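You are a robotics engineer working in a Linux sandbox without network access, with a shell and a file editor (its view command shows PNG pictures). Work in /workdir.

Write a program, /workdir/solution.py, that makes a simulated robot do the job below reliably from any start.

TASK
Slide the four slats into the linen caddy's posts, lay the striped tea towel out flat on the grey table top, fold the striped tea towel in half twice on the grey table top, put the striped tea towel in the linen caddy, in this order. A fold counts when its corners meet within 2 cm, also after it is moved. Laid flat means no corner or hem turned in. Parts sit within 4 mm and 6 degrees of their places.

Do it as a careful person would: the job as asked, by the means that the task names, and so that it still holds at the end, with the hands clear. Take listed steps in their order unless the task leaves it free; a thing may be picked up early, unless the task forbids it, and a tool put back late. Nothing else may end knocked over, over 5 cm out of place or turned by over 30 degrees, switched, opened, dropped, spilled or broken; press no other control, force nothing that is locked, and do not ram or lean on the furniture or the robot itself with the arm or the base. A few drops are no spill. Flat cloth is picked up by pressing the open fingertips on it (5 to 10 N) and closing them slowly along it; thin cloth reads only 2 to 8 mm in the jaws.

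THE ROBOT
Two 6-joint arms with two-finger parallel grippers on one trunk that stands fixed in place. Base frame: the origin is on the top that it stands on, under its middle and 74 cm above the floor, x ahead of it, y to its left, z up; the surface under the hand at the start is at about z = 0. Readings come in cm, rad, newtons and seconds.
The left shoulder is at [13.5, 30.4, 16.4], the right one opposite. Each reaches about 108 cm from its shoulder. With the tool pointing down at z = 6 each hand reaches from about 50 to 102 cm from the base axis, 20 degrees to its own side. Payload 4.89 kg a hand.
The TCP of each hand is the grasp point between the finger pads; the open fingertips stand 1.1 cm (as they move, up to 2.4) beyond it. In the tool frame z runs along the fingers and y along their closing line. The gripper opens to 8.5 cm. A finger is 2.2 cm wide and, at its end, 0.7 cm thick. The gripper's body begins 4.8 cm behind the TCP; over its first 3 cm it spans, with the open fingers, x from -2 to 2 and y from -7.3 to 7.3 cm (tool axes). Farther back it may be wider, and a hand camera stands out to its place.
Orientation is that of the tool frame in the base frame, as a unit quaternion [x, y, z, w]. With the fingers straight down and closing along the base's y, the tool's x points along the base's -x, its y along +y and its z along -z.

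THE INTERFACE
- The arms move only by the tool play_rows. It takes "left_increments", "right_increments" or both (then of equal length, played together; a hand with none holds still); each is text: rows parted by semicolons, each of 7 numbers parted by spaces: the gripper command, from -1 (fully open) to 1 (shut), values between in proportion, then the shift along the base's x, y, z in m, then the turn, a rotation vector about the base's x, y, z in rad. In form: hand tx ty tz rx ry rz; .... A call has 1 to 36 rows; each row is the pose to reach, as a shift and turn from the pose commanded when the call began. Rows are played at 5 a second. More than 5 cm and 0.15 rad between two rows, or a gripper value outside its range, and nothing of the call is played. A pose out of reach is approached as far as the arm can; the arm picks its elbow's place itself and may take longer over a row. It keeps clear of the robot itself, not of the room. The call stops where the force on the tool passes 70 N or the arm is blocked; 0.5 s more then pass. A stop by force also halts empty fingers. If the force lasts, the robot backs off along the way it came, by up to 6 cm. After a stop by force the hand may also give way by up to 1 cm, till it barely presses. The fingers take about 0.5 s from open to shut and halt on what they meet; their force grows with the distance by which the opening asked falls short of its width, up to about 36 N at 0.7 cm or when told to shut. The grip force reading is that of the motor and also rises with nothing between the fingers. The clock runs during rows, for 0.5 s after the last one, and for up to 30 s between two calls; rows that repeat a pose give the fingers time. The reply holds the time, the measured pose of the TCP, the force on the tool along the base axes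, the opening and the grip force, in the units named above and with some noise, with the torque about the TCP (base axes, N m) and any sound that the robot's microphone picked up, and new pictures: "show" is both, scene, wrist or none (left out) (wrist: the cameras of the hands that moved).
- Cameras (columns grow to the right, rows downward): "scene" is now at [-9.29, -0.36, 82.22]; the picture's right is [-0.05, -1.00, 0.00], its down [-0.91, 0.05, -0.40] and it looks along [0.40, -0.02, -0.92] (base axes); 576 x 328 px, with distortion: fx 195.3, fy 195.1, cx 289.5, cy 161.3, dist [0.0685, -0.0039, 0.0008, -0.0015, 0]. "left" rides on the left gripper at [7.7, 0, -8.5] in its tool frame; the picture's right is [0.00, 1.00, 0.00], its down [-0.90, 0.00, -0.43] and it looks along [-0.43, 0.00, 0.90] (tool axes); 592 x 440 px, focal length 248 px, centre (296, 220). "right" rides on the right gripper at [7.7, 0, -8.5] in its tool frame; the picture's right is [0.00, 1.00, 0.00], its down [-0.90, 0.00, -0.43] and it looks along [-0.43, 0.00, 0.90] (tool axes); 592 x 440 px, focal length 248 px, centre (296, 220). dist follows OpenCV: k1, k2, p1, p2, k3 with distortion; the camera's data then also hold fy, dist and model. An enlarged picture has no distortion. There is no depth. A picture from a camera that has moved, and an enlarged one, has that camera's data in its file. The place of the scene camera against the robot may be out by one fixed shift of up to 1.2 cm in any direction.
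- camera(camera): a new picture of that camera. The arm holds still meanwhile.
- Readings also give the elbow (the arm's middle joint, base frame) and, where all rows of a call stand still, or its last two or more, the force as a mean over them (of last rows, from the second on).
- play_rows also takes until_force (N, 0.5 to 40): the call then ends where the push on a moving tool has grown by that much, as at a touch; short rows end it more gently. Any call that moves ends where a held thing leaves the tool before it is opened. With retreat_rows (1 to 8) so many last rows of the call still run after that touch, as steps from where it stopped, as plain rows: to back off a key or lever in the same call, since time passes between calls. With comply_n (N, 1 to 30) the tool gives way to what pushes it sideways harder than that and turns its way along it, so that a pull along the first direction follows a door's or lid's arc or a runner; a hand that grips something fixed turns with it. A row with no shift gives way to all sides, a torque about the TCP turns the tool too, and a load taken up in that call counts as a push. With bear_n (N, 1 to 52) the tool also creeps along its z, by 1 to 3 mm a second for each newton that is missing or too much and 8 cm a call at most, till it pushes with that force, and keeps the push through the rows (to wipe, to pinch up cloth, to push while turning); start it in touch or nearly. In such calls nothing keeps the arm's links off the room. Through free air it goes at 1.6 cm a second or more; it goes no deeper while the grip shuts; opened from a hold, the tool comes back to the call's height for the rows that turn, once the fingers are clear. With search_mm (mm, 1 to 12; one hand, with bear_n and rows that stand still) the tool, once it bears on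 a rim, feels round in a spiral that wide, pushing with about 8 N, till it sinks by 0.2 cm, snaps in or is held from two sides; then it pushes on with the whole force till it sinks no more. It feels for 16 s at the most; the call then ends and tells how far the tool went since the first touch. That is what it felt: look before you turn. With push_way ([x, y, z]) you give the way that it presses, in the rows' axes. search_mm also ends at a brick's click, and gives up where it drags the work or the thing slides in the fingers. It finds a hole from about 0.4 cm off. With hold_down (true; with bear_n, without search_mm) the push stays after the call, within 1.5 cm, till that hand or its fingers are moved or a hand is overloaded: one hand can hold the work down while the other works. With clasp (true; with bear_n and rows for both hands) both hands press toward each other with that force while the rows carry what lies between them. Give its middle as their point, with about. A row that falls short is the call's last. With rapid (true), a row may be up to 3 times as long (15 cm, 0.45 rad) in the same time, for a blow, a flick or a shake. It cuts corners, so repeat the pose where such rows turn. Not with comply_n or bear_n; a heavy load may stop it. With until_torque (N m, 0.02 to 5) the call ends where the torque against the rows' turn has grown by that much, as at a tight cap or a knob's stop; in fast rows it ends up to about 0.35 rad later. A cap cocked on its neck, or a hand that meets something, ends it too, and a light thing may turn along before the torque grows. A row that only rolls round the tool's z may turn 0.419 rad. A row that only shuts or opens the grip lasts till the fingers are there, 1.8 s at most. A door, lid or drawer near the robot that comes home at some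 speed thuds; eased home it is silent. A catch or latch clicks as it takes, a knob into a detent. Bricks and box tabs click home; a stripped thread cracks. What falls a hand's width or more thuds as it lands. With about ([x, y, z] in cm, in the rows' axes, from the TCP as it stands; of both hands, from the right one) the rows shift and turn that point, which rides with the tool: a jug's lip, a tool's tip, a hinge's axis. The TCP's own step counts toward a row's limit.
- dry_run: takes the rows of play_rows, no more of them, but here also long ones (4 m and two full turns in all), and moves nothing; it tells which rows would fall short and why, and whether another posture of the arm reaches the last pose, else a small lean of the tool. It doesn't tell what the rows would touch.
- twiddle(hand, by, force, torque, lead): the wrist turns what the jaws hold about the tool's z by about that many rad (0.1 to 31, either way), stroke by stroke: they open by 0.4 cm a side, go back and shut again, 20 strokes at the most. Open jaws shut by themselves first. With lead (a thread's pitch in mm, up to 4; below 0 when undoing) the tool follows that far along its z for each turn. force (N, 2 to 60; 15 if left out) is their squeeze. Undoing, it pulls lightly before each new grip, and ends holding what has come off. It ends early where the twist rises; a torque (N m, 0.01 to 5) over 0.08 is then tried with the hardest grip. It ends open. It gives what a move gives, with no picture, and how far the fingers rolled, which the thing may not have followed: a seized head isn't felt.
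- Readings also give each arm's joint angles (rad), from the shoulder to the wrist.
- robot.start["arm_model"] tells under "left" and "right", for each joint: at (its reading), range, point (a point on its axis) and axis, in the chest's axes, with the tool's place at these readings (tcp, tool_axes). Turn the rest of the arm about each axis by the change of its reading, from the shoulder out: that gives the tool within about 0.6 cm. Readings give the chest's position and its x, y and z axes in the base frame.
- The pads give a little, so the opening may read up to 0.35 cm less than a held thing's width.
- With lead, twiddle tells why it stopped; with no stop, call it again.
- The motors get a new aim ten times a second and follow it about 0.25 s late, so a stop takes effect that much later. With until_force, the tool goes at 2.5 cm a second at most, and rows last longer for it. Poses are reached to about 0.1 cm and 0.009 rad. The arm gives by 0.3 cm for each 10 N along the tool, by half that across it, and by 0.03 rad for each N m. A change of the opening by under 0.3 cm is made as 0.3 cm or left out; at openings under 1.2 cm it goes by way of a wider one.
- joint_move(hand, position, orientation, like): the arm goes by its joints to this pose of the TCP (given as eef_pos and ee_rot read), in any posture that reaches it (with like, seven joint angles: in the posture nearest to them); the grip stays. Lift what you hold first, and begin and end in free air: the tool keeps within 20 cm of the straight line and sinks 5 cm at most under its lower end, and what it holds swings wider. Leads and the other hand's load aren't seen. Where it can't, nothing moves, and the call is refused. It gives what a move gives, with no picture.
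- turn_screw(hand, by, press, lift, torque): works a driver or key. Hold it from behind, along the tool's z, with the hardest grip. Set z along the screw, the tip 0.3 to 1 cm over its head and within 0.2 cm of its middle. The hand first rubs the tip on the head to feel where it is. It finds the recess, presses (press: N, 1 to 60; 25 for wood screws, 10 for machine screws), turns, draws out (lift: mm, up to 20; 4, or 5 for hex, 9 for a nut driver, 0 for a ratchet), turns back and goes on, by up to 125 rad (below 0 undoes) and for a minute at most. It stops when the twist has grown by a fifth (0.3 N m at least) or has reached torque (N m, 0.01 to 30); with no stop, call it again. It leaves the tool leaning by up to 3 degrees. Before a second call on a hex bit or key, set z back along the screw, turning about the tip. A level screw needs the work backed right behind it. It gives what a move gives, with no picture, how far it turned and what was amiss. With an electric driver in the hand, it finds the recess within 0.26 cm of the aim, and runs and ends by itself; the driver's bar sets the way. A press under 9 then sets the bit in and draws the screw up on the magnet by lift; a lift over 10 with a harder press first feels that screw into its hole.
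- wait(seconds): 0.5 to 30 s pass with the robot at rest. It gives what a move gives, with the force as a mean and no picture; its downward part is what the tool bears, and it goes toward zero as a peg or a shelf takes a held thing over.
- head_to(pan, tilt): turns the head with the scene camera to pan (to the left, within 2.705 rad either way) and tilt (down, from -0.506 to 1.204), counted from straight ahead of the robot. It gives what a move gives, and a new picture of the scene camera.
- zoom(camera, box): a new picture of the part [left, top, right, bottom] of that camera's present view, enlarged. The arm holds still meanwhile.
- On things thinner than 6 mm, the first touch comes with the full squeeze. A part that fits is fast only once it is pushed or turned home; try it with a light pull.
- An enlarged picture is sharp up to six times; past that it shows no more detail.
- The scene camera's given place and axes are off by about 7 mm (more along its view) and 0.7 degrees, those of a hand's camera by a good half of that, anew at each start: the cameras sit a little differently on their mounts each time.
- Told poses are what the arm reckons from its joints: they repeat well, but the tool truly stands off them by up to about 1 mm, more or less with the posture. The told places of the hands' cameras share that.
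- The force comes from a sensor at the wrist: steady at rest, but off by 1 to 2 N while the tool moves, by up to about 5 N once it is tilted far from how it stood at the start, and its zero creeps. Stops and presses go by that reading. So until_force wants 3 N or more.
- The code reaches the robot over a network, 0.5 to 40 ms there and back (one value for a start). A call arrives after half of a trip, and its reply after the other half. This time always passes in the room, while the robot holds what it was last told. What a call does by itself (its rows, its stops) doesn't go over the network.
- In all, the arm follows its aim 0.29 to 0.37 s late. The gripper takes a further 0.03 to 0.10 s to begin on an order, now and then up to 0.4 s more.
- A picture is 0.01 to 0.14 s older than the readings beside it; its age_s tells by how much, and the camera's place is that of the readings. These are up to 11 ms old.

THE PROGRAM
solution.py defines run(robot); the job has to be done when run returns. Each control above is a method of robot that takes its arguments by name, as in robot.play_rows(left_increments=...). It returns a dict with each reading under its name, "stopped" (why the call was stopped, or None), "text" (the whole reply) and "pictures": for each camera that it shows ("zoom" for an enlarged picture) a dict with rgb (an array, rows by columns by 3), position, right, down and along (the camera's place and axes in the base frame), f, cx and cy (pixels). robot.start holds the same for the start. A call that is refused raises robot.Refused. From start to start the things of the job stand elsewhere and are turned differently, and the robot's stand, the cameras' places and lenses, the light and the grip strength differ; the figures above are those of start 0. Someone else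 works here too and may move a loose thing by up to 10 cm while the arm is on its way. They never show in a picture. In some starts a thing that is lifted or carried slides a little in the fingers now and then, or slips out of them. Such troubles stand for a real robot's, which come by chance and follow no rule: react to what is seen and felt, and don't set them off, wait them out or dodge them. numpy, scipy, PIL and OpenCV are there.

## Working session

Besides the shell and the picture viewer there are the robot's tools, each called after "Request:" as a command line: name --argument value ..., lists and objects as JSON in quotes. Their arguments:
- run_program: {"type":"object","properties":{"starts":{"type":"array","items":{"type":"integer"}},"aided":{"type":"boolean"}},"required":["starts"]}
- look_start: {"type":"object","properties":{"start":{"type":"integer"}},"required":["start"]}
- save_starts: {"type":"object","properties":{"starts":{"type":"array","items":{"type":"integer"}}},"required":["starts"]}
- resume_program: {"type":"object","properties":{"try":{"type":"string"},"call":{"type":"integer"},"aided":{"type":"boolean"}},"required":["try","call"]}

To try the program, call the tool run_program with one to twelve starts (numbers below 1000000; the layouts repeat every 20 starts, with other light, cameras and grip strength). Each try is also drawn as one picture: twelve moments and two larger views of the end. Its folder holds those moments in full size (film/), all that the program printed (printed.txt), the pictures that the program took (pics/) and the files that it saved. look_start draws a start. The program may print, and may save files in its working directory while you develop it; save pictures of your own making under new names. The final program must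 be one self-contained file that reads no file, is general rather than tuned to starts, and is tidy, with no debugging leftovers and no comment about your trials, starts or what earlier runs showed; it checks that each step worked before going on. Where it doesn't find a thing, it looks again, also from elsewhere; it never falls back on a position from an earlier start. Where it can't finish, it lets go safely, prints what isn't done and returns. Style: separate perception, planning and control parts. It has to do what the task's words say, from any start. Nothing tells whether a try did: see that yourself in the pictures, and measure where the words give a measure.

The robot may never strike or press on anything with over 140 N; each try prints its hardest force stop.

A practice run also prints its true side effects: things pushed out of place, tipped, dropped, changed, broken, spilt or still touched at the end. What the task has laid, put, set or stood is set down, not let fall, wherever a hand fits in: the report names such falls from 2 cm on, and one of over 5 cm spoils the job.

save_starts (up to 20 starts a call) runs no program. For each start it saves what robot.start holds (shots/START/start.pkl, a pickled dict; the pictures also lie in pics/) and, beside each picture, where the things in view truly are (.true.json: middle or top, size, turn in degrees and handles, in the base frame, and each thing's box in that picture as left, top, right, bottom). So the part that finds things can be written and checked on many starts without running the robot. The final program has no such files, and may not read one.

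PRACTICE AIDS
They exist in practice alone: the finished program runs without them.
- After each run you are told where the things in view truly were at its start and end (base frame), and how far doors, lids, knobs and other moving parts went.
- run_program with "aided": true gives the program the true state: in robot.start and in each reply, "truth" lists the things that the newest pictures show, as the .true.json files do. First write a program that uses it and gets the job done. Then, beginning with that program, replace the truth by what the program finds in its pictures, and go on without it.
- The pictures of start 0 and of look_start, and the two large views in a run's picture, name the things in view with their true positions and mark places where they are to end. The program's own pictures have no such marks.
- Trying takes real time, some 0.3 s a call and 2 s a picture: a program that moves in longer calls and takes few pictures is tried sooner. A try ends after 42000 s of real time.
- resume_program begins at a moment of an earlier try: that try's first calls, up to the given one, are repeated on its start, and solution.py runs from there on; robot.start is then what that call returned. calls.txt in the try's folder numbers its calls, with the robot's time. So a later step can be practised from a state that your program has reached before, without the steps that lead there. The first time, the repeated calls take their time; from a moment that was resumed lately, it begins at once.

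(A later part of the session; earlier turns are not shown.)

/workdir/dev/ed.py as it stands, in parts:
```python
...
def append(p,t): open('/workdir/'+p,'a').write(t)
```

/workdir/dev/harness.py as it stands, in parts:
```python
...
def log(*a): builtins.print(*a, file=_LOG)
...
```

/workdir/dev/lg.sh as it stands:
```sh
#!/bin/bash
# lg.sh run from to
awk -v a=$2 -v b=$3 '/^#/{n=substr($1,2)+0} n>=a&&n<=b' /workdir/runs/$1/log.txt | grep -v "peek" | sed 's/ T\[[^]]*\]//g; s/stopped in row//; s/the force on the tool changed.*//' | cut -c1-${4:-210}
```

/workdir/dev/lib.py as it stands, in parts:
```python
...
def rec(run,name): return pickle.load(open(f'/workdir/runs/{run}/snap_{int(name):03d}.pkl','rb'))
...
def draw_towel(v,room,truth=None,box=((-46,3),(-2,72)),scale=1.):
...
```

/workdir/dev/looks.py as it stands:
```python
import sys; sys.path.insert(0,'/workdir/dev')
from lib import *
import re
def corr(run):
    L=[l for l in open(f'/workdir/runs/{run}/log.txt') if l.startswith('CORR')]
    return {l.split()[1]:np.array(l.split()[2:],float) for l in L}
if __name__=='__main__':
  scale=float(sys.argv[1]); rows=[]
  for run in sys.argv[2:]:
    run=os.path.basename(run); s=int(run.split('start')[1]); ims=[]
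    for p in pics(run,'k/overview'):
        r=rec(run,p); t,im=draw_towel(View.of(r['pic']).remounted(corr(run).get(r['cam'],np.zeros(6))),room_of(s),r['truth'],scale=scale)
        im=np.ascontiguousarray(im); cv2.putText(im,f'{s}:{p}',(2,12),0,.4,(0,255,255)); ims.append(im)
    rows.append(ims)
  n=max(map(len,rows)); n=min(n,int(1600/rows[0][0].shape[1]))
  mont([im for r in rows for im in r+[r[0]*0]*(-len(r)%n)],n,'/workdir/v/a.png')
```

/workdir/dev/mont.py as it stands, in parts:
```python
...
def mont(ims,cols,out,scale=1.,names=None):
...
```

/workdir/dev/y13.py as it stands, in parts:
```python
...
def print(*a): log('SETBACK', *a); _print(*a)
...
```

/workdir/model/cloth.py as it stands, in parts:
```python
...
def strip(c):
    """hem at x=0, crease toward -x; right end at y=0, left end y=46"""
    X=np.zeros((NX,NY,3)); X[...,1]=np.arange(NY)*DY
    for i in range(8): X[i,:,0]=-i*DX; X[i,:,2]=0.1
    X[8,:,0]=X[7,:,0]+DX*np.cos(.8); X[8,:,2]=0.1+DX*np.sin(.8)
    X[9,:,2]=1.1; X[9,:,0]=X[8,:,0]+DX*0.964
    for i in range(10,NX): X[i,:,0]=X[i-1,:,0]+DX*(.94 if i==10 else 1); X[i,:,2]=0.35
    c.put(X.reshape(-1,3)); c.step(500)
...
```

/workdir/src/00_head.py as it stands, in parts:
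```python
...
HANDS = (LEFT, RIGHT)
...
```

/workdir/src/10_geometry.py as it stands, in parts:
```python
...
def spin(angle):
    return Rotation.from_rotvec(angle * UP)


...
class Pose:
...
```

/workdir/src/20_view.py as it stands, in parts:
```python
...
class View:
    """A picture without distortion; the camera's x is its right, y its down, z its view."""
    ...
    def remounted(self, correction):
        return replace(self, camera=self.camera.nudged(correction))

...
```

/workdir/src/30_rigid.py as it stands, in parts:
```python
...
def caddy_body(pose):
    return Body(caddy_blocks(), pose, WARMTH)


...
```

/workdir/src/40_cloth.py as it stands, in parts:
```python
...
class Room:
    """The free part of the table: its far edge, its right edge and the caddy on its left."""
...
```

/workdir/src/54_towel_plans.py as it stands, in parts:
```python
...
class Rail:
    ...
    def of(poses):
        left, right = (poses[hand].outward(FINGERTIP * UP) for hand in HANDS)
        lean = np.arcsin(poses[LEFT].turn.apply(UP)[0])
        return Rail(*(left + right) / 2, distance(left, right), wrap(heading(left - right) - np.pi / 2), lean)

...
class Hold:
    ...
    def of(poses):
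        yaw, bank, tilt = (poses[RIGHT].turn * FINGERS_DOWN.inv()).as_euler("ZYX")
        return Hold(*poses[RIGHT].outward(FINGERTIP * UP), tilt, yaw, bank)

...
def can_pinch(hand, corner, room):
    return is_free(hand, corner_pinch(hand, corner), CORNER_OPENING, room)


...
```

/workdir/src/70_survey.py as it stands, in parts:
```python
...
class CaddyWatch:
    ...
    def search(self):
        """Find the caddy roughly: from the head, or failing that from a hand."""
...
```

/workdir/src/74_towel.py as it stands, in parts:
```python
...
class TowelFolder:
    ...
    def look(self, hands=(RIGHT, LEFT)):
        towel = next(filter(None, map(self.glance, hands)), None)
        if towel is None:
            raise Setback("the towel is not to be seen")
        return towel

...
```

```bash
cd /workdir/dev && cat > t65.py <<'EOF'
import sys; sys.path.insert(0,'/workdir/dev')
from looks import *
def room_from(b):
    for l in open(f'/workdir/runs/{b}/log.txt'):
        w=l.split()
        if l.startswith('CADDY'): cad=caddy_body(Pose(np.array(w[1:4],float),spin(float(w[4]))))
        m=re.search(r'find_room Room\(([-\d.]+), ([-\d.]+)',l)
        if m: return Room(float(m.group(1)),float(m.group(2)),cad)
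ims=[];names=[]
for pre in sys.argv[1:]:
  for run in sorted(glob.glob('/workdir/runs/'+pre+'*')):
    b=os.path.basename(run); n=None; a=0; he=None
    for l in open(run+'/log.txt'):
        m=re.match(r'#(\d+) PIC',l)
        if m and 'glance' in l: n=int(m.group(1))
        if l.startswith('TOWEL'): a=float(re.search(r'area ([\d.]+)',l).group(1)); he=None
        if '> hem_ends' in l: he='None' in l[:22]
        if '> first_holds' in l and a>.9:
            r=rec(b,n); room=room_from(b); t,im=draw_towel(View.of(r['pic']).remounted(corr(b)[r['cam']]),room,r['truth'],scale=.55)
            print(len(ims),b,n,'a%.2f'%a,'hem_ends', {None:'skipped',True:'none'}.get(he),'far %.1f left %.1f'%(room.far,room.left),[(c.place.round(0).astype(int).tolist(),round(c.score,2),''.join(h[0] for h in HANDS if can_pinch(h,c,room))) for c in t.corners])
            ims.append(im); names.append(str(len(ims)-1))
mont(ims,6,'/workdir/v/a.png',1,names)
EOF
python3 t65.py 075 087
```

```text
0 075_start190 408 a1.03 hem_ends skipped far 66.6 left -4.1 [([31, -59], np.float64(1.02), 'r'), ([63, -62], np.float64(0.98), 'r'), ([66, -16], np.float64(1.09), 'lr'), ([35, -13], np.float64(1.05), 'lr')]
1 075_start191 542 a1.03 hem_ends skipped far 66.6 left -4.4 [([35, -60], np.float64(1.04), 'r'), ([66, -59], np.float64(1.01), 'r'), ([65, -14], np.float64(0.96), 'lr'), ([33, -14], np.float64(1.06), 'lr')]
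2 075_start192 249 a1.05 hem_ends skipped far 71.6 left -4.3 [([38, -55], np.float64(1.02), 'r'), ([69, -54], np.float64(1.02), 'r'), ([70, -9], np.float64(0.31), 'lr'), ([38, -8], np.float64(1.05), 'lr')]
3 075_start192 488 a1.03 hem_ends skipped far 71.6 left -4.3 [([37, -50], np.float64(0.0), 'r'), ([38, -55], np.float64(1.0), 'r'), ([70, -54], np.float64(1.03), 'r'), ([70, -9], np.float64(0.0), 'lr'), ([68, -8], np.float64(0.42), 'lr'), ([38, -9], np.float64(1.06), 'lr')]
4 075_start200 237 a0.91 hem_ends skipped far 66.8 left 3.1 [([33, -58], np.float64(0.99), 'r'), ([64, -53], np.float64(1.04), 'r'), ([54, -8], np.float64(1.04), 'lr'), ([34, -15], np.float64(0.26), 'lr'), ([31, -18], np.float64(0.08), 'lr')]
5 075_start201 263 a1.02 hem_ends skipped far 66.6 left -3.9 [([33, -60], np.float64(1.0), 'r'), ([64, -60], np.float64(1.04), 'r'), ([65, -54], np.float64(0.0), 'r'), ([64, -14], np.float64(1.01), 'lr'), ([33, -15], np.float64(1.02), 'lr')]
6 075_start201 417 a0.99 hem_ends skipped far 66.6 left -3.9 [([33, -59], np.float64(1.04), 'r'), ([65, -60], np.float64(1.01), 'r'), ([65, -14], np.float64(1.03), 'lr'), ([35, -17], np.float64(0.95), 'lr')]
7 087_start204 226 a1.03 hem_ends skipped far 71.7 left 4.3 [([38, -46], np.float64(0.86), 'r'), ([68, -47], np.float64(0.96), 'r'), ([70, -1], np.float64(1.08), 'lr'), ([39, 0], np.float64(1.05), 'lr')]
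8 087_start204 373 a1.00 hem_ends skipped far 71.7 left 4.3 [([38, -44], np.float64(1.03), 'r'), ([69, -42], np.float64(1.05), 'r'), ([65, 4], np.float64(0.99), 'lr'), ([36, 0], np.float64(0.0), ''), ([35, -6], np.float64(0.06), 'lr')]
9 087_start205 208 a1.03 hem_ends skipped far 66.6 left -4.2 [([34, -59], np.float64(0.69), 'r'), ([64, -60], np.float64(0.98), 'r'), ([66, -14], np.float64(1.05), 'lr'), ([35, -13], np.float64(1.0), 'lr')]
10 087_start206 134 a1.01 hem_ends skipped far 66.6 left -4.3 [([33, -59], np.float64(1.05), 'r'), ([64, -57], np.float64(0.99), 'r'), ([59, -11], np.float64(1.01), 'lr'), ([29, -17], np.float64(0.82), 'lr')]
11 087_start207 135 a1.03 hem_ends skipped far 61.7 left -4.3 [([28, -67], np.float64(1.0), 'r'), ([59, -67], np.float64(0.99), 'r'), ([59, -21], np.float64(1.06), 'lr'), ([29, -21], np.float64(0.98), 'lr')]
12 087_start207 330 a1.02 hem_ends skipped far 61.7 left -4.3 [([25, -66], np.float64(0.97), 'r'), ([56, -67], np.float64(1.02), 'r'), ([58, -21], np.float64(0.99), 'lr'), ([28, -21], np.float64(0.67), 'lr')]
13 087_start212 227 a0.93 hem_ends skipped far 71.6 left -4.2 [([38, -52], np.float64(1.03), 'r'), ([69, -54], np.float64(1.02), 'r'), ([67, -9], np.float64(0.98), 'lr'), ([36, -11], np.float64(0.0), 'lr')]
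```

View /workdir/v/a.png

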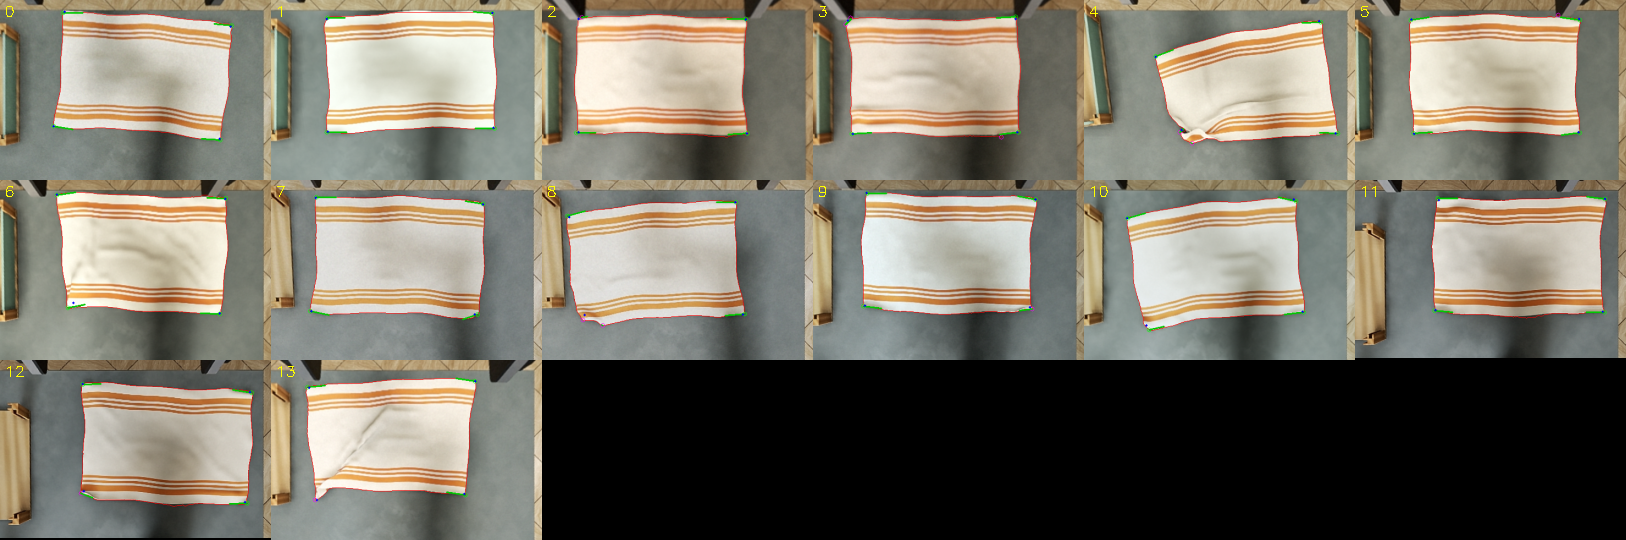

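```bash
cd /workdir/dev && bash lg.sh 087_start210 286 305 170 | grep -v "^  >" | cut -c1-175 | sed 's/^\(#[0-9]* [^ ]*\) .*\/\([a-z_]*\/[a-z_]*\/[a-z_]*\) |/\1 \2/'; python3 - <<'EOF'
import glob,re,ast,numpy as np
for run in sorted(glob.glob('/workdir/runs/087*')):
    S=[];L=open(run+'/log.txt').read().split('\n')
    for i,l in enumerate(L):
        m=re.search(r'^#(\d+) PIC (\w+) .*fold_across/look.*?(\(\[\[.*\))$',l.strip())
        if m:
            c=np.array(ast.literal_eval(m.group(3))[0]); t=[x for x in L[i+1:i+3] if x.startswith('TOWEL')][0]; o=np.array(ast.literal_eval(re.search(r'oblong (\[\[.*?\]\])',t).group(1)))
            S.append((c[np.argsort(-c[:,1])],o[1]))
    if len(S)>=4: print(run[-3:],'R-L view',(S[0][1]-S[1][1]).round(1),'seen slip',(S[2][1]-S[1][1]).round(1),'true',(S[2][0][:2]-S[1][0][:2]).mean(0).round(1),'ends before',S[1][0][2:].round(1).tolist(),'gripped',S[2][0][2:].round(1).tolist())
EOF
```

```text
#286 t=574.7 overview/glance/rest l [45.15, -11.6, 44.56] y0.4 F[0.7, 0.3, 0.1] op8.47 | r [62.15, -73.56, 0.92] y0.3 F[1.5, 3.4, 6.4] op0.3
#287 PIC left tempt/fold_across/look/look/overview/glance/look ([[64.3, -73.2, 0.9], [64.3, -73.1, 0.8], [64.5, -27.8, 0.1], [64.4, -28.0, 0.3]], 0.51, 1.7)
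TOWEL  area 0.49 size [15.63 42.54 15.87 43.37] uneven 0.9 oblong [[48.8, -26.9], [64.4, -27.8], [64.8, -70.3], [49.0, -70.3]] [([64.7, -70.2], 1.08), ([64.3, -27.9], 0.9
#288 t=579.0 travel/move/complete l [48.09, 54.04, 30.02] y0.2 F[0.5, -0.1, 0.0] op8.47 
#289 t=586.9 carry/lead/complete r [53.94, -56.49, 14.45] y32.8 F[-1.5, -0.2, -0.2] op0.3 
#290 t=593.5 carry/lead/complete r [62.31, -28.37, 2.68] y0.3 F[-2.0, -1.4, -0.3] op0.3 
#291 t=594.4 fold_across/lead/complete r [62.29, -28.39, 3.25] y-0.2 F[-2.3, -1.8, -0.5] op1.37 
#292 t=596.6 fold_across/lead/complete r [62.28, -23.85, 3.26] y-0.2 F[-2.0, -1.7, -0.7] op1.37 
#293 t=598.8 fold_across/lead/complete r [62.25, -23.85, 12.03] y0.1 F[-0.9, -1.6, -0.4] op1.37 
#294 t=602.5 travel/move/complete r [61.12, -31.41, 3.42] y-44.7 F[0.6, -0.2, 1.3] op0.52 
#295 t=603.9 smooth/move/complete r [63.95, -28.58, 3.45] y-44.7 F[-0.1, 0.4, 0.9] op0.52 
#296 t=605.4 press/touch/push r [64.0, -28.58, 2.88] y-44.7 F[-0.2, 0.2, 2.9] op0.52 STOP  5 (right hand): 
#297 t=606.9 press/move/complete r [63.91, -28.59, 12.99] y-44.7 F[1.0, 0.1, 0.1] op0.52 
#298 t=609.9 travel/move/complete r [50.86, -47.81, 7.34] y-44.7 F[0.3, -0.6, 1.4] op1.52 
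#299 t=612.5 press/touch/push r [50.88, -47.82, 4.36] y-44.7 F[0.6, -0.3, 1.7] op1.52 
#300 t=614.5 press/touch/push r [50.9, -47.82, 2.9] y-44.7 F[0.6, -0.4, 3.2] op1.55 STOP  7 (right hand): 
#301 t=616.0 press/move/complete r [50.84, -47.76, 12.99] y-44.7 F[0.2, 0.2, 0.1] op1.55 
#302 t=618.8 travel/move/complete l [48.1, 54.03, 30.02] y0.2 F[0.3, -0.3, -0.2] op8.47 | r [45.06, -33.55, 44.59] y0.2 F[0.7, -0.6, 0.1] op
#303 t=619.8 overview/glance/rest l [48.11, 54.03, 30.02] y0.2 F[0.4, 0.0, -0.1] op8.47 | r [45.07, -33.57, 44.56] y0.1 F[0.8, -0.6, 0.2] op
#304 PIC right tempt/fold_across/look/look/overview/glance/look ([[63.1, -32.8, 0.7], [63.1, -33.3, 1.1], [63.3, -32.3, 0.1], [63.2, -32.5, 0.3]], 0.27, 2.8)
TOWEL  area 0.27 size [15.52 23.35 16.37 23.7 ] uneven 0.6 oblong [[48.2, -29.0], [63.4, -32.2], [61.7, -55.5], [45.6, -52.6]] [([61.6, -55.4], 1.05), ([63.2, -32.3], 0.9
STAGE fold2 304
#305 PIC right o/put_away/keep_trying/attempt/stripes_show/look ([[63.1, -32.8, 0.7], [63.1, -33.3, 1.1], [63.3, -32.3, 0.1], [63.2, -32.5, 0.3]], 0.27, 2.8)
202 R-L view [0.  0.3] seen slip [ 0.1 -0.3] true [ 0.1 -0.2  0. ] ends before [[63.9, -72.8, 0.1], [63.6, -73.0, -0.8]] gripped [[63.6, -72.9, 0.9], [63.5, -73.2, 0.8]]
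203 R-L view [-0.2  0.1] seen slip [-0.2 -0.2] true [ 0.1 -0.2  0. ] ends before [[64.5, -72.4, -0.2], [64.5, -72.6, 0.0]] gripped [[64.8, -72.5, 0.4], [64.6, -72.7, 0.6]]
206 R-L view [0.1 0.6] seen slip [ 0.3 -1.2] true [ 0.3 -1.2  0. ] ends before [[65.2, -72.2, -1.0], [63.7, -73.5, -1.4]] gripped [[65.4, -73.8, 0.7], [63.5, -74.1, 1.0]]
208 R-L view [-0.1  0.3] seen slip [ 0.  -0.4] true [ 0.1 -0.4  0. ] ends before [[64.3, -72.4, 0.2], [64.1, -72.9, 0.1]] gripped [[64.4, -72.6, 0.7], [64.3, -72.9, 0.7]]
209 R-L view [-0.1  0.3] seen slip [-0.1 -0.5] true [-0.1 -0.5  0. ] ends before [[58.9, -72.7, 0.1], [59.2, -72.8, -0.7]] gripped [[59.3, -73.1, 0.9], [59.8, -73.3, 0.8]]
210 R-L view [ 0.2 -0.1] seen slip [ 0.1 -0.7] true [ 0.1 -0.6  0. ] ends before [[64.2, -72.6, -0.4], [64.2, -72.7, -0.3]] gripped [[64.3, -73.1, 0.8], [64.3, -73.2, 0.9]]
211 R-L view [0.2 0. ] seen slip [ 0.2 -0.2] true [ 0.1 -0.2  0. ] ends before [[64.4, -72.6, -0.2], [64.4, -72.8, -0.5]] gripped [[64.3, -72.8, 0.6], [64.4, -72.9, 0.5]]
213 R-L view [0.  0.2] seen slip [ 0.2 -0.5] true [ 0.1 -0.4  0. ] ends before [[64.3, -72.7, -0.4], [64.4, -72.7, -0.2]] gripped [[64.4, -72.8, 0.8], [64.4, -73.0, 0.9]]
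```

```bash
cd /workdir && wc -l src/* && cat src/54_towel_plans.py
```

```text
   55 src/00_head.py
  107 src/10_geometry.py
   63 src/20_view.py
  306 src/30_rigid.py
  256 src/40_cloth.py
   92 src/50_poses.py
   82 src/52_slat_plans.py
  232 src/54_towel_plans.py
  147 src/60_control.py
  157 src/70_survey.py
  195 src/72_slats.py
  351 src/74_towel.py
   21 src/90_run.py
 2064 total


# ======================================================================================
# Planning: the towel
# ======================================================================================

PINCH_OPENING = 3.6
PINCH_ASIDE = 2.2
PINCH_RADIUS = 31.0
CORNER_OPENING = 4.9
TURNOVER_ASIDE = 2.4
STOW_ASIDE = 2.9
HANDS_APART = 17.0
CADDY_BERTH = 4.0
SLIDING_OPENING = 7.5
SCOOP_TILT = 1.3
SCOOP_OPENINGS = (6.0, 4.8, 3.6, 2.4)


def tips_at(point, turn):
    """The pose, turned so from fingers down, that has the closed fingertips at this point."""
    return Pose(np.array(point, float), turn * FINGERS_DOWN).nudged([0.0, 0.0, -FINGERTIP, 0.0, 0.0, 0.0])


def tip_pose(place, height, yaw):
    """Fingers down, with their tips so high over this place."""
    return tips_at(at_height(place, height), spin(yaw))


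@dataclass(frozen=True)
class Rail:
    """A stance of both hands: side by side round a point at their tips' height, with their cameras outside.

    The lean tells how far the fingers point ahead instead of down.
    """
    x: float
    y: float
    z: float
    span: float
    turn: float = 0.0
    lean: float = 0.0

    @staticmethod
    def of(poses):
        left, right = (poses[hand].outward(FINGERTIP * UP) for hand in HANDS)
        lean = np.arcsin(poses[LEFT].turn.apply(UP)[0])
        return Rail(*(left + right) / 2, distance(left, right), wrap(heading(left - right) - np.pi / 2), lean)

    def poses(self):
        half = at_height(self.span / 2 * left_of(direction(self.turn)))
        return {hand: tips_at((self.x, self.y, self.z) + SIDE[hand] * half,
                              Rotation.from_euler("YZ", [-self.lean, self.turn - SIDE[hand] * np.pi / 2]))
                for hand in HANDS}

    def within_reach(self):
        wrist = self.poses()[LEFT].outward(-TOOL_LENGTH * UP)
        return reach_to_spare(LEFT, wrist - TOOL_LENGTH * UP) > 0.5


@dataclass(frozen=True)
class Hold:
    """A stance of the right hand: the place of its tips, and how far the fingers point left instead of down."""
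    x: float
    y: float
    z: float
    tilt: float = 0.0
    yaw: float = 0.0
    bank: float = 0.0

    @staticmethod
    def of(poses):
        yaw, bank, tilt = (poses[RIGHT].turn * FINGERS_DOWN.inv()).as_euler("ZYX")
        return Hold(*poses[RIGHT].outward(FINGERTIP * UP), tilt, yaw, bank)

    def poses(self):
        return {RIGHT: tips_at((self.x, self.y, self.z), Rotation.from_euler("ZYX", [self.yaw, self.bank, self.tilt]))}


def blend(first, last, part):
    return type(first)(*(1 - part) * np.array(astuple(first)) + part * np.array(astuple(last)))


def stance_paths(stances, step):
    """Paths from stance to stance, going at most so many cm in a row."""
    stages = []
    for first, last in zip(stances, stances[1:]):
        rough = [blend(first, last, part).poses() for part in np.linspace(0.0, 1.0, 7)]
        stride = max(max(distance(a[hand].place, b[hand].place), 32 * (a[hand].turn * b[hand].turn.inv()).magnitude())
                     for a, b in zip(rough, rough[1:]) for hand in a)
        stages += [blend(first, last, part).poses() for part in eased(6 * stride / step)]
    return {hand: [stage[hand] for stage in stages] for hand in stages[0]}


def corner_pinch(hand, corner, deeper=0.0):
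    """A true corner is taken by its hem, with the outer fingertip down on the table; any other from both sides."""
    place, yaw, lean = corner.place + 2.0 * corner.inward, heading(corner.inward), np.zeros(2)
    if corner.is_true:
        place, yaw = corner.place + PINCH_ASIDE * corner.hem + (CORNER_OPENING / 2 - 0.6) * corner.across, heading(corner.hem)
        lean = 0.05 * left_of(-corner.across)
    twist = wrist_angle(hand, place, yaw)
    yaw += np.clip(twist, 0.1 - WRIST_RANGE, WRIST_RANGE - 0.1) - twist
    return tips_at(at_height(place + deeper * corner.inward), Rotation.from_rotvec(at_height(lean)) * spin(yaw))


def rim_pinch(corner, depth=0.0):
    """A rim that stands up is taken by its faces."""
    return tip_pose(corner.place + PINCH_ASIDE * corner.hem + (0.3 + depth) * corner.across, 0.0, heading(corner.hem))


def is_free(hand, pose, width, room):
    """Whether the fingers can be set down on the table in this pose."""
    fingers = pose.outward(finger_skin(width))
    return (distance(pose.place[:2], ARM_BASE[hand]) > PINCH_RADIUS - 1.0 and within_reach(hand, pose.place + 8.0 * UP)
            and pose.place[0] < room.far - 0.5 and pose.place[1] > room.right + 0.5
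            and min(wall.gap(fingers) for wall in [room.caddy, *slots(room.caddy)]) > 0.2)


def can_pinch(hand, corner, room):
    return is_free(hand, corner_pinch(hand, corner), CORNER_OPENING, room)


def hem_rail(hem, aside, depth):
    """The stance over a hem's corners, so far from its ends and so far inside it."""
    left, right = (hem[hand].place + aside * hem[hand].hem + depth * hem[hand].edge for hand in HANDS)
    return Rail(*(left + right) / 2, 0.0, distance(left, right), heading(left - right) - np.pi / 2)


def can_fold(towel, room):
    return all(can_pinch(hand, corner, room) for side in (FAR, NEAR) for hand, corner in towel.hem(side).items())


def leads_to(corner, place):
    """Whether this is a true corner whose hem may well end at that place."""
    way = place[:2] - corner.place
    return corner.is_true and corner.hem @ unit(way) > 0.8 and -8.0 < np.linalg.norm(way) - TOWEL_LONG < 1.5


def hem_ends(towel, room):
    """The two ends of a hem, one for each hand. By its far hem the towel is turned over, which bares tucked corners."""
    pairs = [{LEFT: left, RIGHT: right} for left, right in itertools.permutations(towel.corners, 2)
             if left.place[1] > right.place[1] and (leads_to(left, right.place) or leads_to(right, left.place))
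             and towel.hem_shows(left.place, right.place)
             and can_pinch(LEFT, left, room) and can_pinch(RIGHT, right, room)]
    clear = [pair for pair in pairs if pair[LEFT].is_true and pair[RIGHT].is_true and not towel.lies_open()]
    return max(clear or pairs, key=lambda pair: pair[LEFT].place[0], default=None)


def first_holds(towel, room):
    """The hands and corners by which the towel can be taken up, best first. An open towel has its sides swapped."""
    swap = towel.lies_open()
    choices = [(hand, corner) for hand in HANDS for corner in towel.corners if can_pinch(hand, corner, room)]
    return sorted(choices, reverse=True, key=lambda choice: (
        choice[0] == RIGHT, choice[1].score + choice[1].freedom + swap * choice[1].place[1] / TOWEL_LONG))


def second_hold(towel, room, hand, held):
    """The corner for the free hand: the other end of the held hem, or else the farthest one."""
    choices = [corner for corner in towel.corners
               if SIDE[hand] * (corner.place[1] - held[1]) > HANDS_APART and can_pinch(hand, corner, room)]
    return max(choices, default=None,
               key=lambda corner: (leads_to(corner, held), distance(corner.place, held[:2]) + 8.0 * corner.is_true))


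def hanging_rail(room, span, height):
    """Where the towel hangs free beyond the table's far edge; the hands lean out as far as that needs."""
    rail = Rail(room.far + 3.0, room.left - CADDY_BERTH - max(span + 2 * PINCH_ASIDE, TOWEL_LONG) / 2, height, span)
    while rail.lean < 0.55 and not rail.within_reach():
        rail = replace(rail, lean=rail.lean + 0.05)
    return rail


def spreading_rail(room, span):
    """Where the held hem is laid, so that the towel lies on the table and the right hand can pinch it again."""
    rail = replace(hanging_rail(room, span, 0.5), x=room.far - TOWEL_SHORT + 0.3, lean=0.0)
    if span > TOWEL_LONG:
        rail = replace(rail, x=min(rail.x + 4.0, 37.0))
    while (distance(rail.poses()[RIGHT].place[:2], ARM_BASE[RIGHT]) < PINCH_RADIUS + 2.8
           and rail.y - span / 2 > room.right + 5.0 and rail.y + span / 2 > -23.0):
        rail = replace(rail, y=rail.y - 0.5)
    return rail


def folding_rails(held, far_hem):
    """The arch on which the near hem is laid on the far one; fingers that lean back leave its corners flat."""
    laid = replace(hem_rail(far_hem, PINCH_ASIDE, 2.15), z=1.6, span=held.span, lean=-0.25)
    return [replace(blend(held, laid, part), z=height) for part, height in ((0.2, 7.0), (0.5, 11.5), (0.8, 8.0))] + [laid]


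def edge_slide(towel, corner, inside, goal):
    """The poses between which two fingertips, so far inside one end, slide the towel until that end points
    to the right and has this corner at the goal."""
    corners = towel.oblong()
    ends = 0.42 * corners[[NEAR_RIGHT, NEAR_LEFT]] + 0.58 * corners[[FAR_RIGHT, FAR_LEFT]]
    along = unit(ends[1] - ends[0])
    side = 1.0 if corner == FAR_RIGHT else -1.0
    start = tip_pose(ends[int(side < 0)] + side * inside * along, 0.0, heading(along))
    turned = tip_pose(start.place, 0.0, side * np.pi / 2)
    return start, turned.shifted(at_height(goal) - turned.outward(start.inward(at_height(corners[corner]))))


def scoop_holds(x, edge):
    """The stances in which the closing lower fingertip rises close beside the table's right edge."""
    return [Hold(x, edge - 0.35 + 0.7 * part, 0.3 - 0.55 * part, SCOOP_TILT)
            for part in np.linspace(1.0, 0.0, len(SCOOP_OPENINGS))]


def bending_holds(hold):
    """The stances in which the held hem band is bent up well, and then about as far as it stays by itself."""
    return [replace(hold, x=hold.x - 1.55 * (1 - np.cos(angle)), z=hold.z + 1.55 * np.sin(angle), bank=-angle)
            for angle in (1.15, 0.35)]


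def turnover_holds(hold, laid):
    """The arch over which the strip's end is turned like a page: the held corner leads, so that the free one falls
    forward, and it comes down from the near side, which draws the free one flat."""
    arch = [(0.04, 0.7, 4.0, 0.84, 0.12, -0.31), (0.16, 3.2, 7.5, 0.0, 0.45, -0.45), (0.35, 7.0, 12.4, -0.3, 0.57, -0.43),
            (0.59, 9.0, 13.6, -0.64, 0.56, -0.28), (0.81, 8.6, 9.4, -0.97, 0.46, -0.14),
            (0.94, 4.0, 5.2, -1.05, 0.19, -0.05), (0.97, 0.0, 3.2, -1.05, 0.0, 0.0)]
    return [Hold(blend(hold, laid, part).x - nearer, blend(hold, laid, part).y, *rest) for part, nearer, *rest in arch] + [laid]


def caddy_hold(caddy, along, across, height, tilt=0.0):
    """A stance over the caddy in which the fingers lean toward its far wall."""
    yaw = wrap(caddy.pose.yaw, np.pi)
    return Hold(*caddy.pose.place + spin(yaw).apply([along, across, height]), tilt, yaw - np.pi / 2)


def floor_pinch(towel, caddy):
    """A pinch on a towel in the caddy, as far from its outline as the walls allow."""
    place = TOWEL_MAP.places(ndimage.maximum_position(ndimage.distance_transform_edt(towel.cells)))
    place = caddy.pose.outward(np.clip(caddy.pose.inward(at_height(place)), -7.5, 7.5))
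    return tip_pose(place, CADDY_FLOOR + 1.0, wrap(caddy.pose.yaw, np.pi) + np.pi / 2)
```

```bash
cd /workdir && cat src/74_towel.py
```

```text
# ======================================================================================
# The job: the towel
# ======================================================================================

class ClothHands:
    """The ways in which the hands take hold of cloth, move it and let it go."""

    def __init__(self, arms):
        self.arms = arms

    def holds(self, hand):
        return self.arms.widths[hand] == 0.0 and 0.1 < self.arms.opening(hand) < 2.0

    def check(self, hands):
        if not all(map(self.holds, hands)):
            raise Setback("the towel is not in the fingers")

    def touch(self, hand):
        free = self.arms.force(hand)[2]
        for _ in range(3):
            self.arms.push(hand, -3.0 * UP, 4.0)
            if self.arms.force(hand)[2] > free + 0.9:
                return

    def gather(self, hands, widths, anchor, press=0.2):
        """Press the open fingertips on the cloth through these openings; the finger on the anchor's side stays put."""
        arms = self.arms
        for hand in hands:
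            self.touch(hand)
        shifts = [(tip_reach(width) - tip_reach(widths[0]) - press + 0.02 * (k % 2)) * UP + (widths[0] - width) / 2 * anchor
                  for k, width in enumerate(widths)]
        arms.follow({hand: [arms.aims[hand].shifted(shift) for shift in shifts] for hand in hands}, dict.fromkeys(hands, widths))
        arms.shift(hands, 2.0 * UP)

    def close(self, hands, width, anchor=0.0):
        """Take up the cloth between the open fingers; tells whether they hold it."""
        self.gather(hands, np.r_[np.arange(width, 2.6, -0.45), 2.1, 1.4, 0.0], anchor)
        return all(map(self.holds, hands))

    def pinch(self, poses, width=PINCH_OPENING, anchor=0.0, height=CLEAR_HEIGHT):
        self.arms.travel({hand: pose.shifted(1.5 * UP) for hand, pose in poses.items()}, height, width=width)
        return self.close(poses, width, anchor)

    def carry(self, *stances, step=2.5):
        self.arms.lead(*stances, step=step)
        self.check(stances[0].poses())

    def pull(self):
        """The force with which the towel draws the two hands together."""
        return (self.arms.force(RIGHT)[1] - self.arms.force(LEFT)[1]) / 2

    def tighten(self, step):
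        """Draw the hands apart until the cloth between them is taut; returns their span."""
        self.arms.rest()
        slack, rail = self.pull(), Rail.of(self.arms.aims)
        while self.pull() < slack + 1.3:
            if rail.span > np.hypot(TOWEL_LONG, TOWEL_SHORT):
                raise Setback("the towel doesn't come taut between the hands")
            rail = replace(rail, span=rail.span + step)
            self.carry(rail)
        return rail.span

    def shake(self, hands):
        swings = 4.8 * np.sin(np.arange(1, 13) * np.pi / 2)
        self.arms.follow({hand: [self.arms.aims[hand].shifted([swing, 0.0, 0.0]) for swing in swings] for hand in hands})
        self.arms.rest(1.5)
        self.check(hands)

    def stroke_off(self, width, length, height):
        """Open both hands, and stroke the cloth that was in them flat toward the robot."""
        self.arms.grip(HANDS, width)
        low = replace(Rail.of(self.arms.aims), z=height + tip_reach(width) - FINGERTIP)
        self.arms.lead(low, replace(low, x=low.x - length), replace(low, x=low.x - length, z=4.0), step=1.5)

    def slide(self, start, goal):
        """Draw the cloth over the table under the right hand's open fingertips."""
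        arms = self.arms
        arms.travel({RIGHT: start.shifted(1.5 * UP)}, width=SLIDING_OPENING)
        self.touch(RIGHT)
        goal = goal.shifted((arms.aims[RIGHT].place[2] - goal.place[2]) * UP)
        stopped = arms.follow(straight_paths(arms.aims, {RIGHT: goal}, 2.0), bear_n=4.0)
        arms.aims[RIGHT] = arms.pose(RIGHT)
        if stopped:
            raise Setback(stopped)

    def scoop(self, x, edge):
        """Take what stands out over the table's right edge by its faces, lifting it from below."""
        arms, holds = self.arms, scoop_holds(x, edge)
        arms.travel(Hold(x, edge - 8.0, 11.0, 0.75).poses(), width=SCOOP_OPENINGS[0])
        try:
            arms.lead(replace(holds[0], y=edge - 4.0), holds[0], step=3.5)
            arms.follow({RIGHT: [hold.poses()[RIGHT] for hold in holds]}, {RIGHT: SCOOP_OPENINGS})
            arms.grip([RIGHT], 0.0)
            self.check([RIGHT])
        except Setback:
            self.leave_edge(holds[-1])
            raise
        return holds[-1]

    def leave_edge(self, hold):
        self.arms.grip([RIGHT], SCOOP_OPENINGS[0])
        self.arms.lead(replace(hold, y=hold.y - 5.0), Hold(hold.x, hold.y - 7.5, 11.0, 0.75), step=3.5)

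    def bend_up(self, x, edge):
        """Bend up the corners of a hem that lies at this x and stands out over the table's right edge."""
        bent, eased_off = bending_holds(self.scoop(x - 0.8, edge))
        try:
            self.arms.lead(bent, eased_off, step=3.0)
        finally:
            self.leave_edge(eased_off)

    def press(self):
        self.touch(RIGHT)
        self.arms.move({RIGHT: raised(self.arms.aims[RIGHT], CLEAR_HEIGHT)})

    def smooth(self, corner, inward, yaw, height):
        """Stroke the right hand's closed fingertips out toward a corner, and press it down."""
        start, end = (tip_pose(corner + inside * inward, height, yaw) for inside in (5.0, 1.0))
        self.arms.travel({RIGHT: start}, width=0.5)
        self.arms.move({RIGHT: end}, step=1.5)
        self.press()

    def pat(self, place, yaw):
        """Press a bulge of the cloth down."""
        self.arms.travel({RIGHT: tip_pose(place, 5.0, yaw)}, width=1.5)
        self.press()


class TowelFolder:
    """Spreads the towel, folds it twice and lays it in the caddy."""

    def __init__(self, arms, cameras, watch):
        self.arms, self.cameras, self.watch = arms, cameras, watch
        self.hands = ClothHands(arms)
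        self.room = None
        self.turnovers = self.failures = 0
        self.last_attempt = False
        self.flaws = []

    def put_away(self, attempts=4):
        """Do it all, from the start again where a step fails; returns what is amiss after the last attempt."""
        turns = iter(range(attempts - 1, -1, -1))

        def attempt():
            self.last_attempt = next(turns) == 0
            strip = self.fold_lengthwise(self.spread())
            self.insist(strip.lies_folded(1, 1.6), "the first fold has not come out even")
            pack = self.fold_across(strip)
            self.insist(pack.lies_folded(2, 2.8) and self.stripes_show(RIGHT, pack, 1.0), "the second fold has not come out even")
            pack = self.stow(pack)
            self.insist(pack and pack.lies_folded(2, 4.5) and self.stripes_show(LEFT, pack, CADDY_FLOOR + 1.0),
                        "the towel has not come to lie folded in the caddy")
            return True

        keep_trying(attempt, self.let_go, attempts, "the towel can't be folded and stowed")
        return self.flaws

    def insist(self, done, flaw):
        """A flaw is a setback, but the last attempt is carried through in spite of it."""
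        if not done:
            if not self.last_attempt:
                raise Setback(flaw)
            self.flaws.append(flaw)

    def stripes_show(self, hand, pack, height):
        corners = np.array([at_height(corner, height) for corner in np.roll(pack.oblong(), -np.argmax(pack.size()), axis=0)])
        return stripes_run_through(self.cameras.look(hand, corners), corners)

    def glance(self, hand):
        """The towel as this hand sees it on the table; the other hand stays put if it holds the towel."""
        caddy = self.watch.caddy
        x = min(self.room.far - 27.0, 43.0) if self.room else caddy.pose.place[0] - 5.0
        y = caddy.pose.place[1]
        pose = viewpoint([x, y - (41.0 if hand == RIGHT else 19.0), 0.0], 0.0, 0.13, 54.0)
        idle = {other: OUT_OF_THE_WAY[other] for other in HANDS if not self.hands.holds(other)}
        self.arms.travel(idle | {hand: pose}, width=FULL_OPENING)
        self.arms.rest()
        view = self.cameras.look(hand, block((47.0, y - 46.0), (30.0, 42.0), 0.0))
        self.room = replace(self.room, caddy=caddy) if self.room else find_room(view, caddy)
        return self.room and Towel.on_table(view, self.room)

    def look(self, hands=(RIGHT, LEFT)):
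        towel = next(filter(None, map(self.glance, hands)), None)
        if towel is None:
            raise Setback("the towel is not to be seen")
        return towel

    def look_into_caddy(self):
        return Towel.in_caddy(self.watch.measure(), self.watch.caddy)

    def fetch(self):
        """The towel on the table; if it is in the caddy, it is taken out first."""
        towel = self.glance(RIGHT)
        if towel is None:
            stowed = self.look_into_caddy()
            if stowed:
                self.take_out(stowed)
        return towel or self.look()

    def spread(self):
        return keep_trying(self.flatten, self.let_go, 24, "the towel doesn't come to lie flat")

    def flatten(self):
        """Bring the towel one step nearer to lying flat; returns it once it does, with its corners ready to be taken."""
        towel = self.fetch()
        flat = towel.lies_flat() and can_fold(towel, self.room)
        if flat and min(self.rim_heights(towel.hem(NEAR)).values()) > 0.75:
            return towel
        ends = None if self.failures or self.turnovers >= 3 else hem_ends(towel, self.room)
        self.turnovers = self.turnovers + 1 if ends and not flat else 0
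        self.failures += 1
        if ends:
            self.take_hem(ends)
        else:
            self.take_up(towel, self.failures - 1)
        self.lay_out()
        self.failures = 0
        return None

    def rim_heights(self, hem):
        """How far the rim stands up at each of these corners; where it does, the jaws can get it by its faces."""
        views = {hand: [] for hand in HANDS}
        for depth in (9.5, 0.5):
            self.arms.travel(replace(hem_rail(hem, PINCH_ASIDE, depth), z=5.0).poses(), height=7.0, width=PINCH_OPENING)
            self.arms.rest()
            for hand in HANDS:
                views[hand].append(self.cameras.look(hand, block(hem[hand].place + 2.5 * hem[hand].inward, (4.5, 4.5), 2.0)))
        return {hand: rim_height(views[hand], hem[hand]) for hand in HANDS}

    def take_hem(self, ends):
        self.hands.pinch({hand: corner_pinch(hand, ends[hand]) for hand in HANDS}, CORNER_OPENING)
        for hand in HANDS:
            if not self.hands.holds(hand):
                self.take_corner(hand, ends[hand])

    def take_corner(self, hand, corner):
        if not any(self.hands.pinch({hand: corner_pinch(hand, corner, deeper)}, CORNER_OPENING) for deeper in (0.0, 1.2)):
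            raise Setback("the fingers don't get hold of the towel")

    def take_up(self, towel, rank):
        """Draw the towel out by one corner, the best one or one of lower rank, so that the other hand finds a second."""
        choices = first_holds(towel, self.room)
        if not choices:
            raise Setback("the towel is out of reach")
        holder, corner = choices[rank % len(choices)]
        self.watch.stand_back()
        self.take_corner(holder, corner)
        self.trail(holder)
        corner = second_hold(self.look([OTHER[holder]]), self.room, OTHER[holder], self.arms.aims[holder].place)
        if corner is None:
            raise Setback("no second corner is within reach")
        self.take_corner(OTHER[holder], corner)

    def trail(self, hand):
        """Let the towel hang from one hand and draw it out along the table."""
        arms, room = self.arms, self.room
        start, end = np.array([44.0, room.left - 6.0]), np.array([44.0, max(room.right + 4.0, room.left - 60.0)])
        while not within_reach(hand, at_height(end, 2 * CLEAR_HEIGHT)):
            end[1] += 1.0
        while reach_to_spare(hand, at_height(start, 58.0)) < 0.0 and start[0] > 25.0:
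            start[0] -= 1.0
        arms.travel({OTHER[hand]: FAR_ASIDE[OTHER[hand]]})
        arms.move({hand: raised(arms.aims[hand], 22.0)}, {hand: tip_pose(start, 55.0, np.pi / 2)})
        self.hands.shake([hand])
        arms.move({hand: tip_pose(end, 0.6, np.pi / 2)}, step=3.5)

    def lay_out(self):
        """Stretch the towel between the hands and draw it over the far edge onto the table."""
        arms, hands = self.arms, self.hands
        aloft = replace(hanging_rail(self.room, Rail.of(arms.aims).span - 1.0, 36.0), x=48.0, lean=0.0)
        arms.move({hand: raised(arms.aims[hand], 18.0) for hand in HANDS}, aloft.poses(), step=3.5)
        span = hands.tighten(0.8)
        hands.carry(replace(aloft, span=span - 0.8))
        hands.shake(HANDS)
        beyond = hanging_rail(self.room, span - 0.4, 31.0)
        hands.carry(beyond, step=3.0)
        arms.rest()
        hands.carry(replace(beyond, x=beyond.x - 2.0, z=18.0), spreading_rail(self.room, beyond.span))
        hands.stroke_off(PINCH_OPENING, 5.0, 0.4)

    def fold_lengthwise(self, towel):
        """Take the near hem by its raised corners and lay it on the far one."""
        arms, hands, near = self.arms, self.hands, towel.hem(NEAR)
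        hands.pinch(hem_rail(near, PINCH_ASIDE, 0.5).poses(), anchor=at_height(near[LEFT].edge), height=0.0)
        hands.check(HANDS)
        *arch, laid = folding_rails(Rail.of(arms.aims), towel.hem(FAR))
        hands.carry(*arch, laid, step=2.0)
        arms.grip(HANDS, 1.6)
        arms.lead(replace(laid, x=laid.x + 4.0, lean=-0.15), replace(laid, x=laid.x + 4.0, z=6.0, lean=0.0), step=1.2)
        return self.look()

    def fold_across(self, strip):
        """Slide the strip's right end over the table's edge, take it there and turn it over onto the left end."""
        arms, hands, edge = self.arms, self.hands, self.room.right
        overhang = 2.0 + np.clip(strip.size()[FAR] - TOWEL_LONG, 0.4, 1.4)
        hands.slide(*edge_slide(strip, FAR_RIGHT, 5.3, (strip.oblong()[FAR_LEFT][0], edge - overhang)))
        corners = self.look().oblong()
        if abs(corners[FAR_LEFT][1] - (edge - overhang + strip.size()[FAR])) > 2.0:
            raise Setback("the towel has not slid along with the fingers")
        before = self.look([LEFT]).oblong()[FAR_LEFT]
        hands.bend_up(corners[FAR_RIGHT][0], edge)
        hold = hands.scoop(corners[FAR_RIGHT][0] - TURNOVER_ASIDE, edge)
        slip = np.clip(self.look([LEFT]).oblong()[FAR_LEFT] - before, -2.0, 2.0)
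        arms.travel({LEFT: OUT_OF_THE_WAY[LEFT]})
        corners, depth = corners + slip, hold.y - (edge - overhang) - 0.7 * slip[1]
        laid = Hold(corners[FAR_LEFT][0] - TURNOVER_ASIDE, corners[FAR_LEFT][1] - depth - 0.1, 1.6, -1.05)
        hands.carry(*turnover_holds(hold, laid), step=2.2)
        arms.lead(replace(laid, z=laid.z + 0.6), width=1.4)
        arms.lead(replace(laid, y=laid.y + depth + 2.0, z=laid.z + 0.6), step=1.0)
        arms.lead(replace(laid, y=laid.y + depth + 3.0, z=10.0, tilt=-0.5), step=4.0)
        hands.smooth(corners[FAR_LEFT], unit([-1.0, -1.0]), -np.pi / 4, 1.2)
        hands.pat(corners[NEAR_LEFT] + [1.8, 2.0 - TOWEL_LONG / 2], -np.pi / 4)
        return self.look([RIGHT])

    def stow(self, pack):
        """Turn the folded towel round, take its open end and draw it over the caddy's far wall onto the floor."""
        arms, hands, edge = self.arms, self.hands, self.room.right
        corner = (self.room.far - 26.0, edge - 2.8)
        hands.slide(*edge_slide(pack, FAR_LEFT, 7.0, corner))
        self.watch.measure()
        self.watch.stand_back()
        hold = hands.scoop(corner[0] + STOW_ASIDE, edge)
        hands.carry(Hold(hold.x, edge + 5.0, 10.0, 0.6), Hold(hold.x, edge + 14.0, 29.0))
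        caddy, across = self.watch.caddy, TOWEL_SHORT / 4 - STOW_ASIDE
        hands.carry(caddy_hold(caddy, 16.0, -across / 2, 29.0, 0.4), step=3.0)
        hands.carry(caddy_hold(caddy, 15.0, -across / 2, 16.0, 0.4), caddy_hold(caddy, 3.0, across / 2 + 1.5, 8.0, 0.5), step=2.0)
        hands.carry(caddy_hold(caddy, -4.0, across + 1.5, 5.2, 0.5), caddy_hold(caddy, -8.0, across, 3.4, 0.4), step=1.8)
        arms.grip([RIGHT], 1.8)
        arms.lead(caddy_hold(caddy, -10.0, across, 6.0, 0.4), caddy_hold(caddy, -10.0, across, 11.0), step=1.5)
        spot = caddy_hold(caddy, -10.0, TOWEL_SHORT / 4, 0.0)
        hands.smooth(np.array([spot.x, spot.y]), direction(spot.yaw + np.pi / 4), spot.yaw, CADDY_FLOOR + 1.2)
        return self.look_into_caddy()

    def take_out(self, towel):
        """Lift the towel out of the caddy and draw it out along the table."""
        self.watch.stand_back()
        self.hands.pinch({RIGHT: floor_pinch(towel, self.watch.caddy)}, CORNER_OPENING)
        self.hands.check([RIGHT])
        self.trail(RIGHT)
        self.let_go()

    def let_go(self):
        """After a setback: lay down what is still held, and open both hands."""
        arms, holds = self.arms, self.hands.holds
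        for hand in sorted(HANDS, key=lambda each: holds(each) * arms.opening(each)):
            if holds(hand) and not holds(OTHER[hand]) and arms.aims[hand].place[2] > FINGERTIP + 3.0:
                self.trail(hand)
            arms.grip([hand], PINCH_OPENING)
            arms.travel({hand: OUT_OF_THE_WAY[hand]})
```

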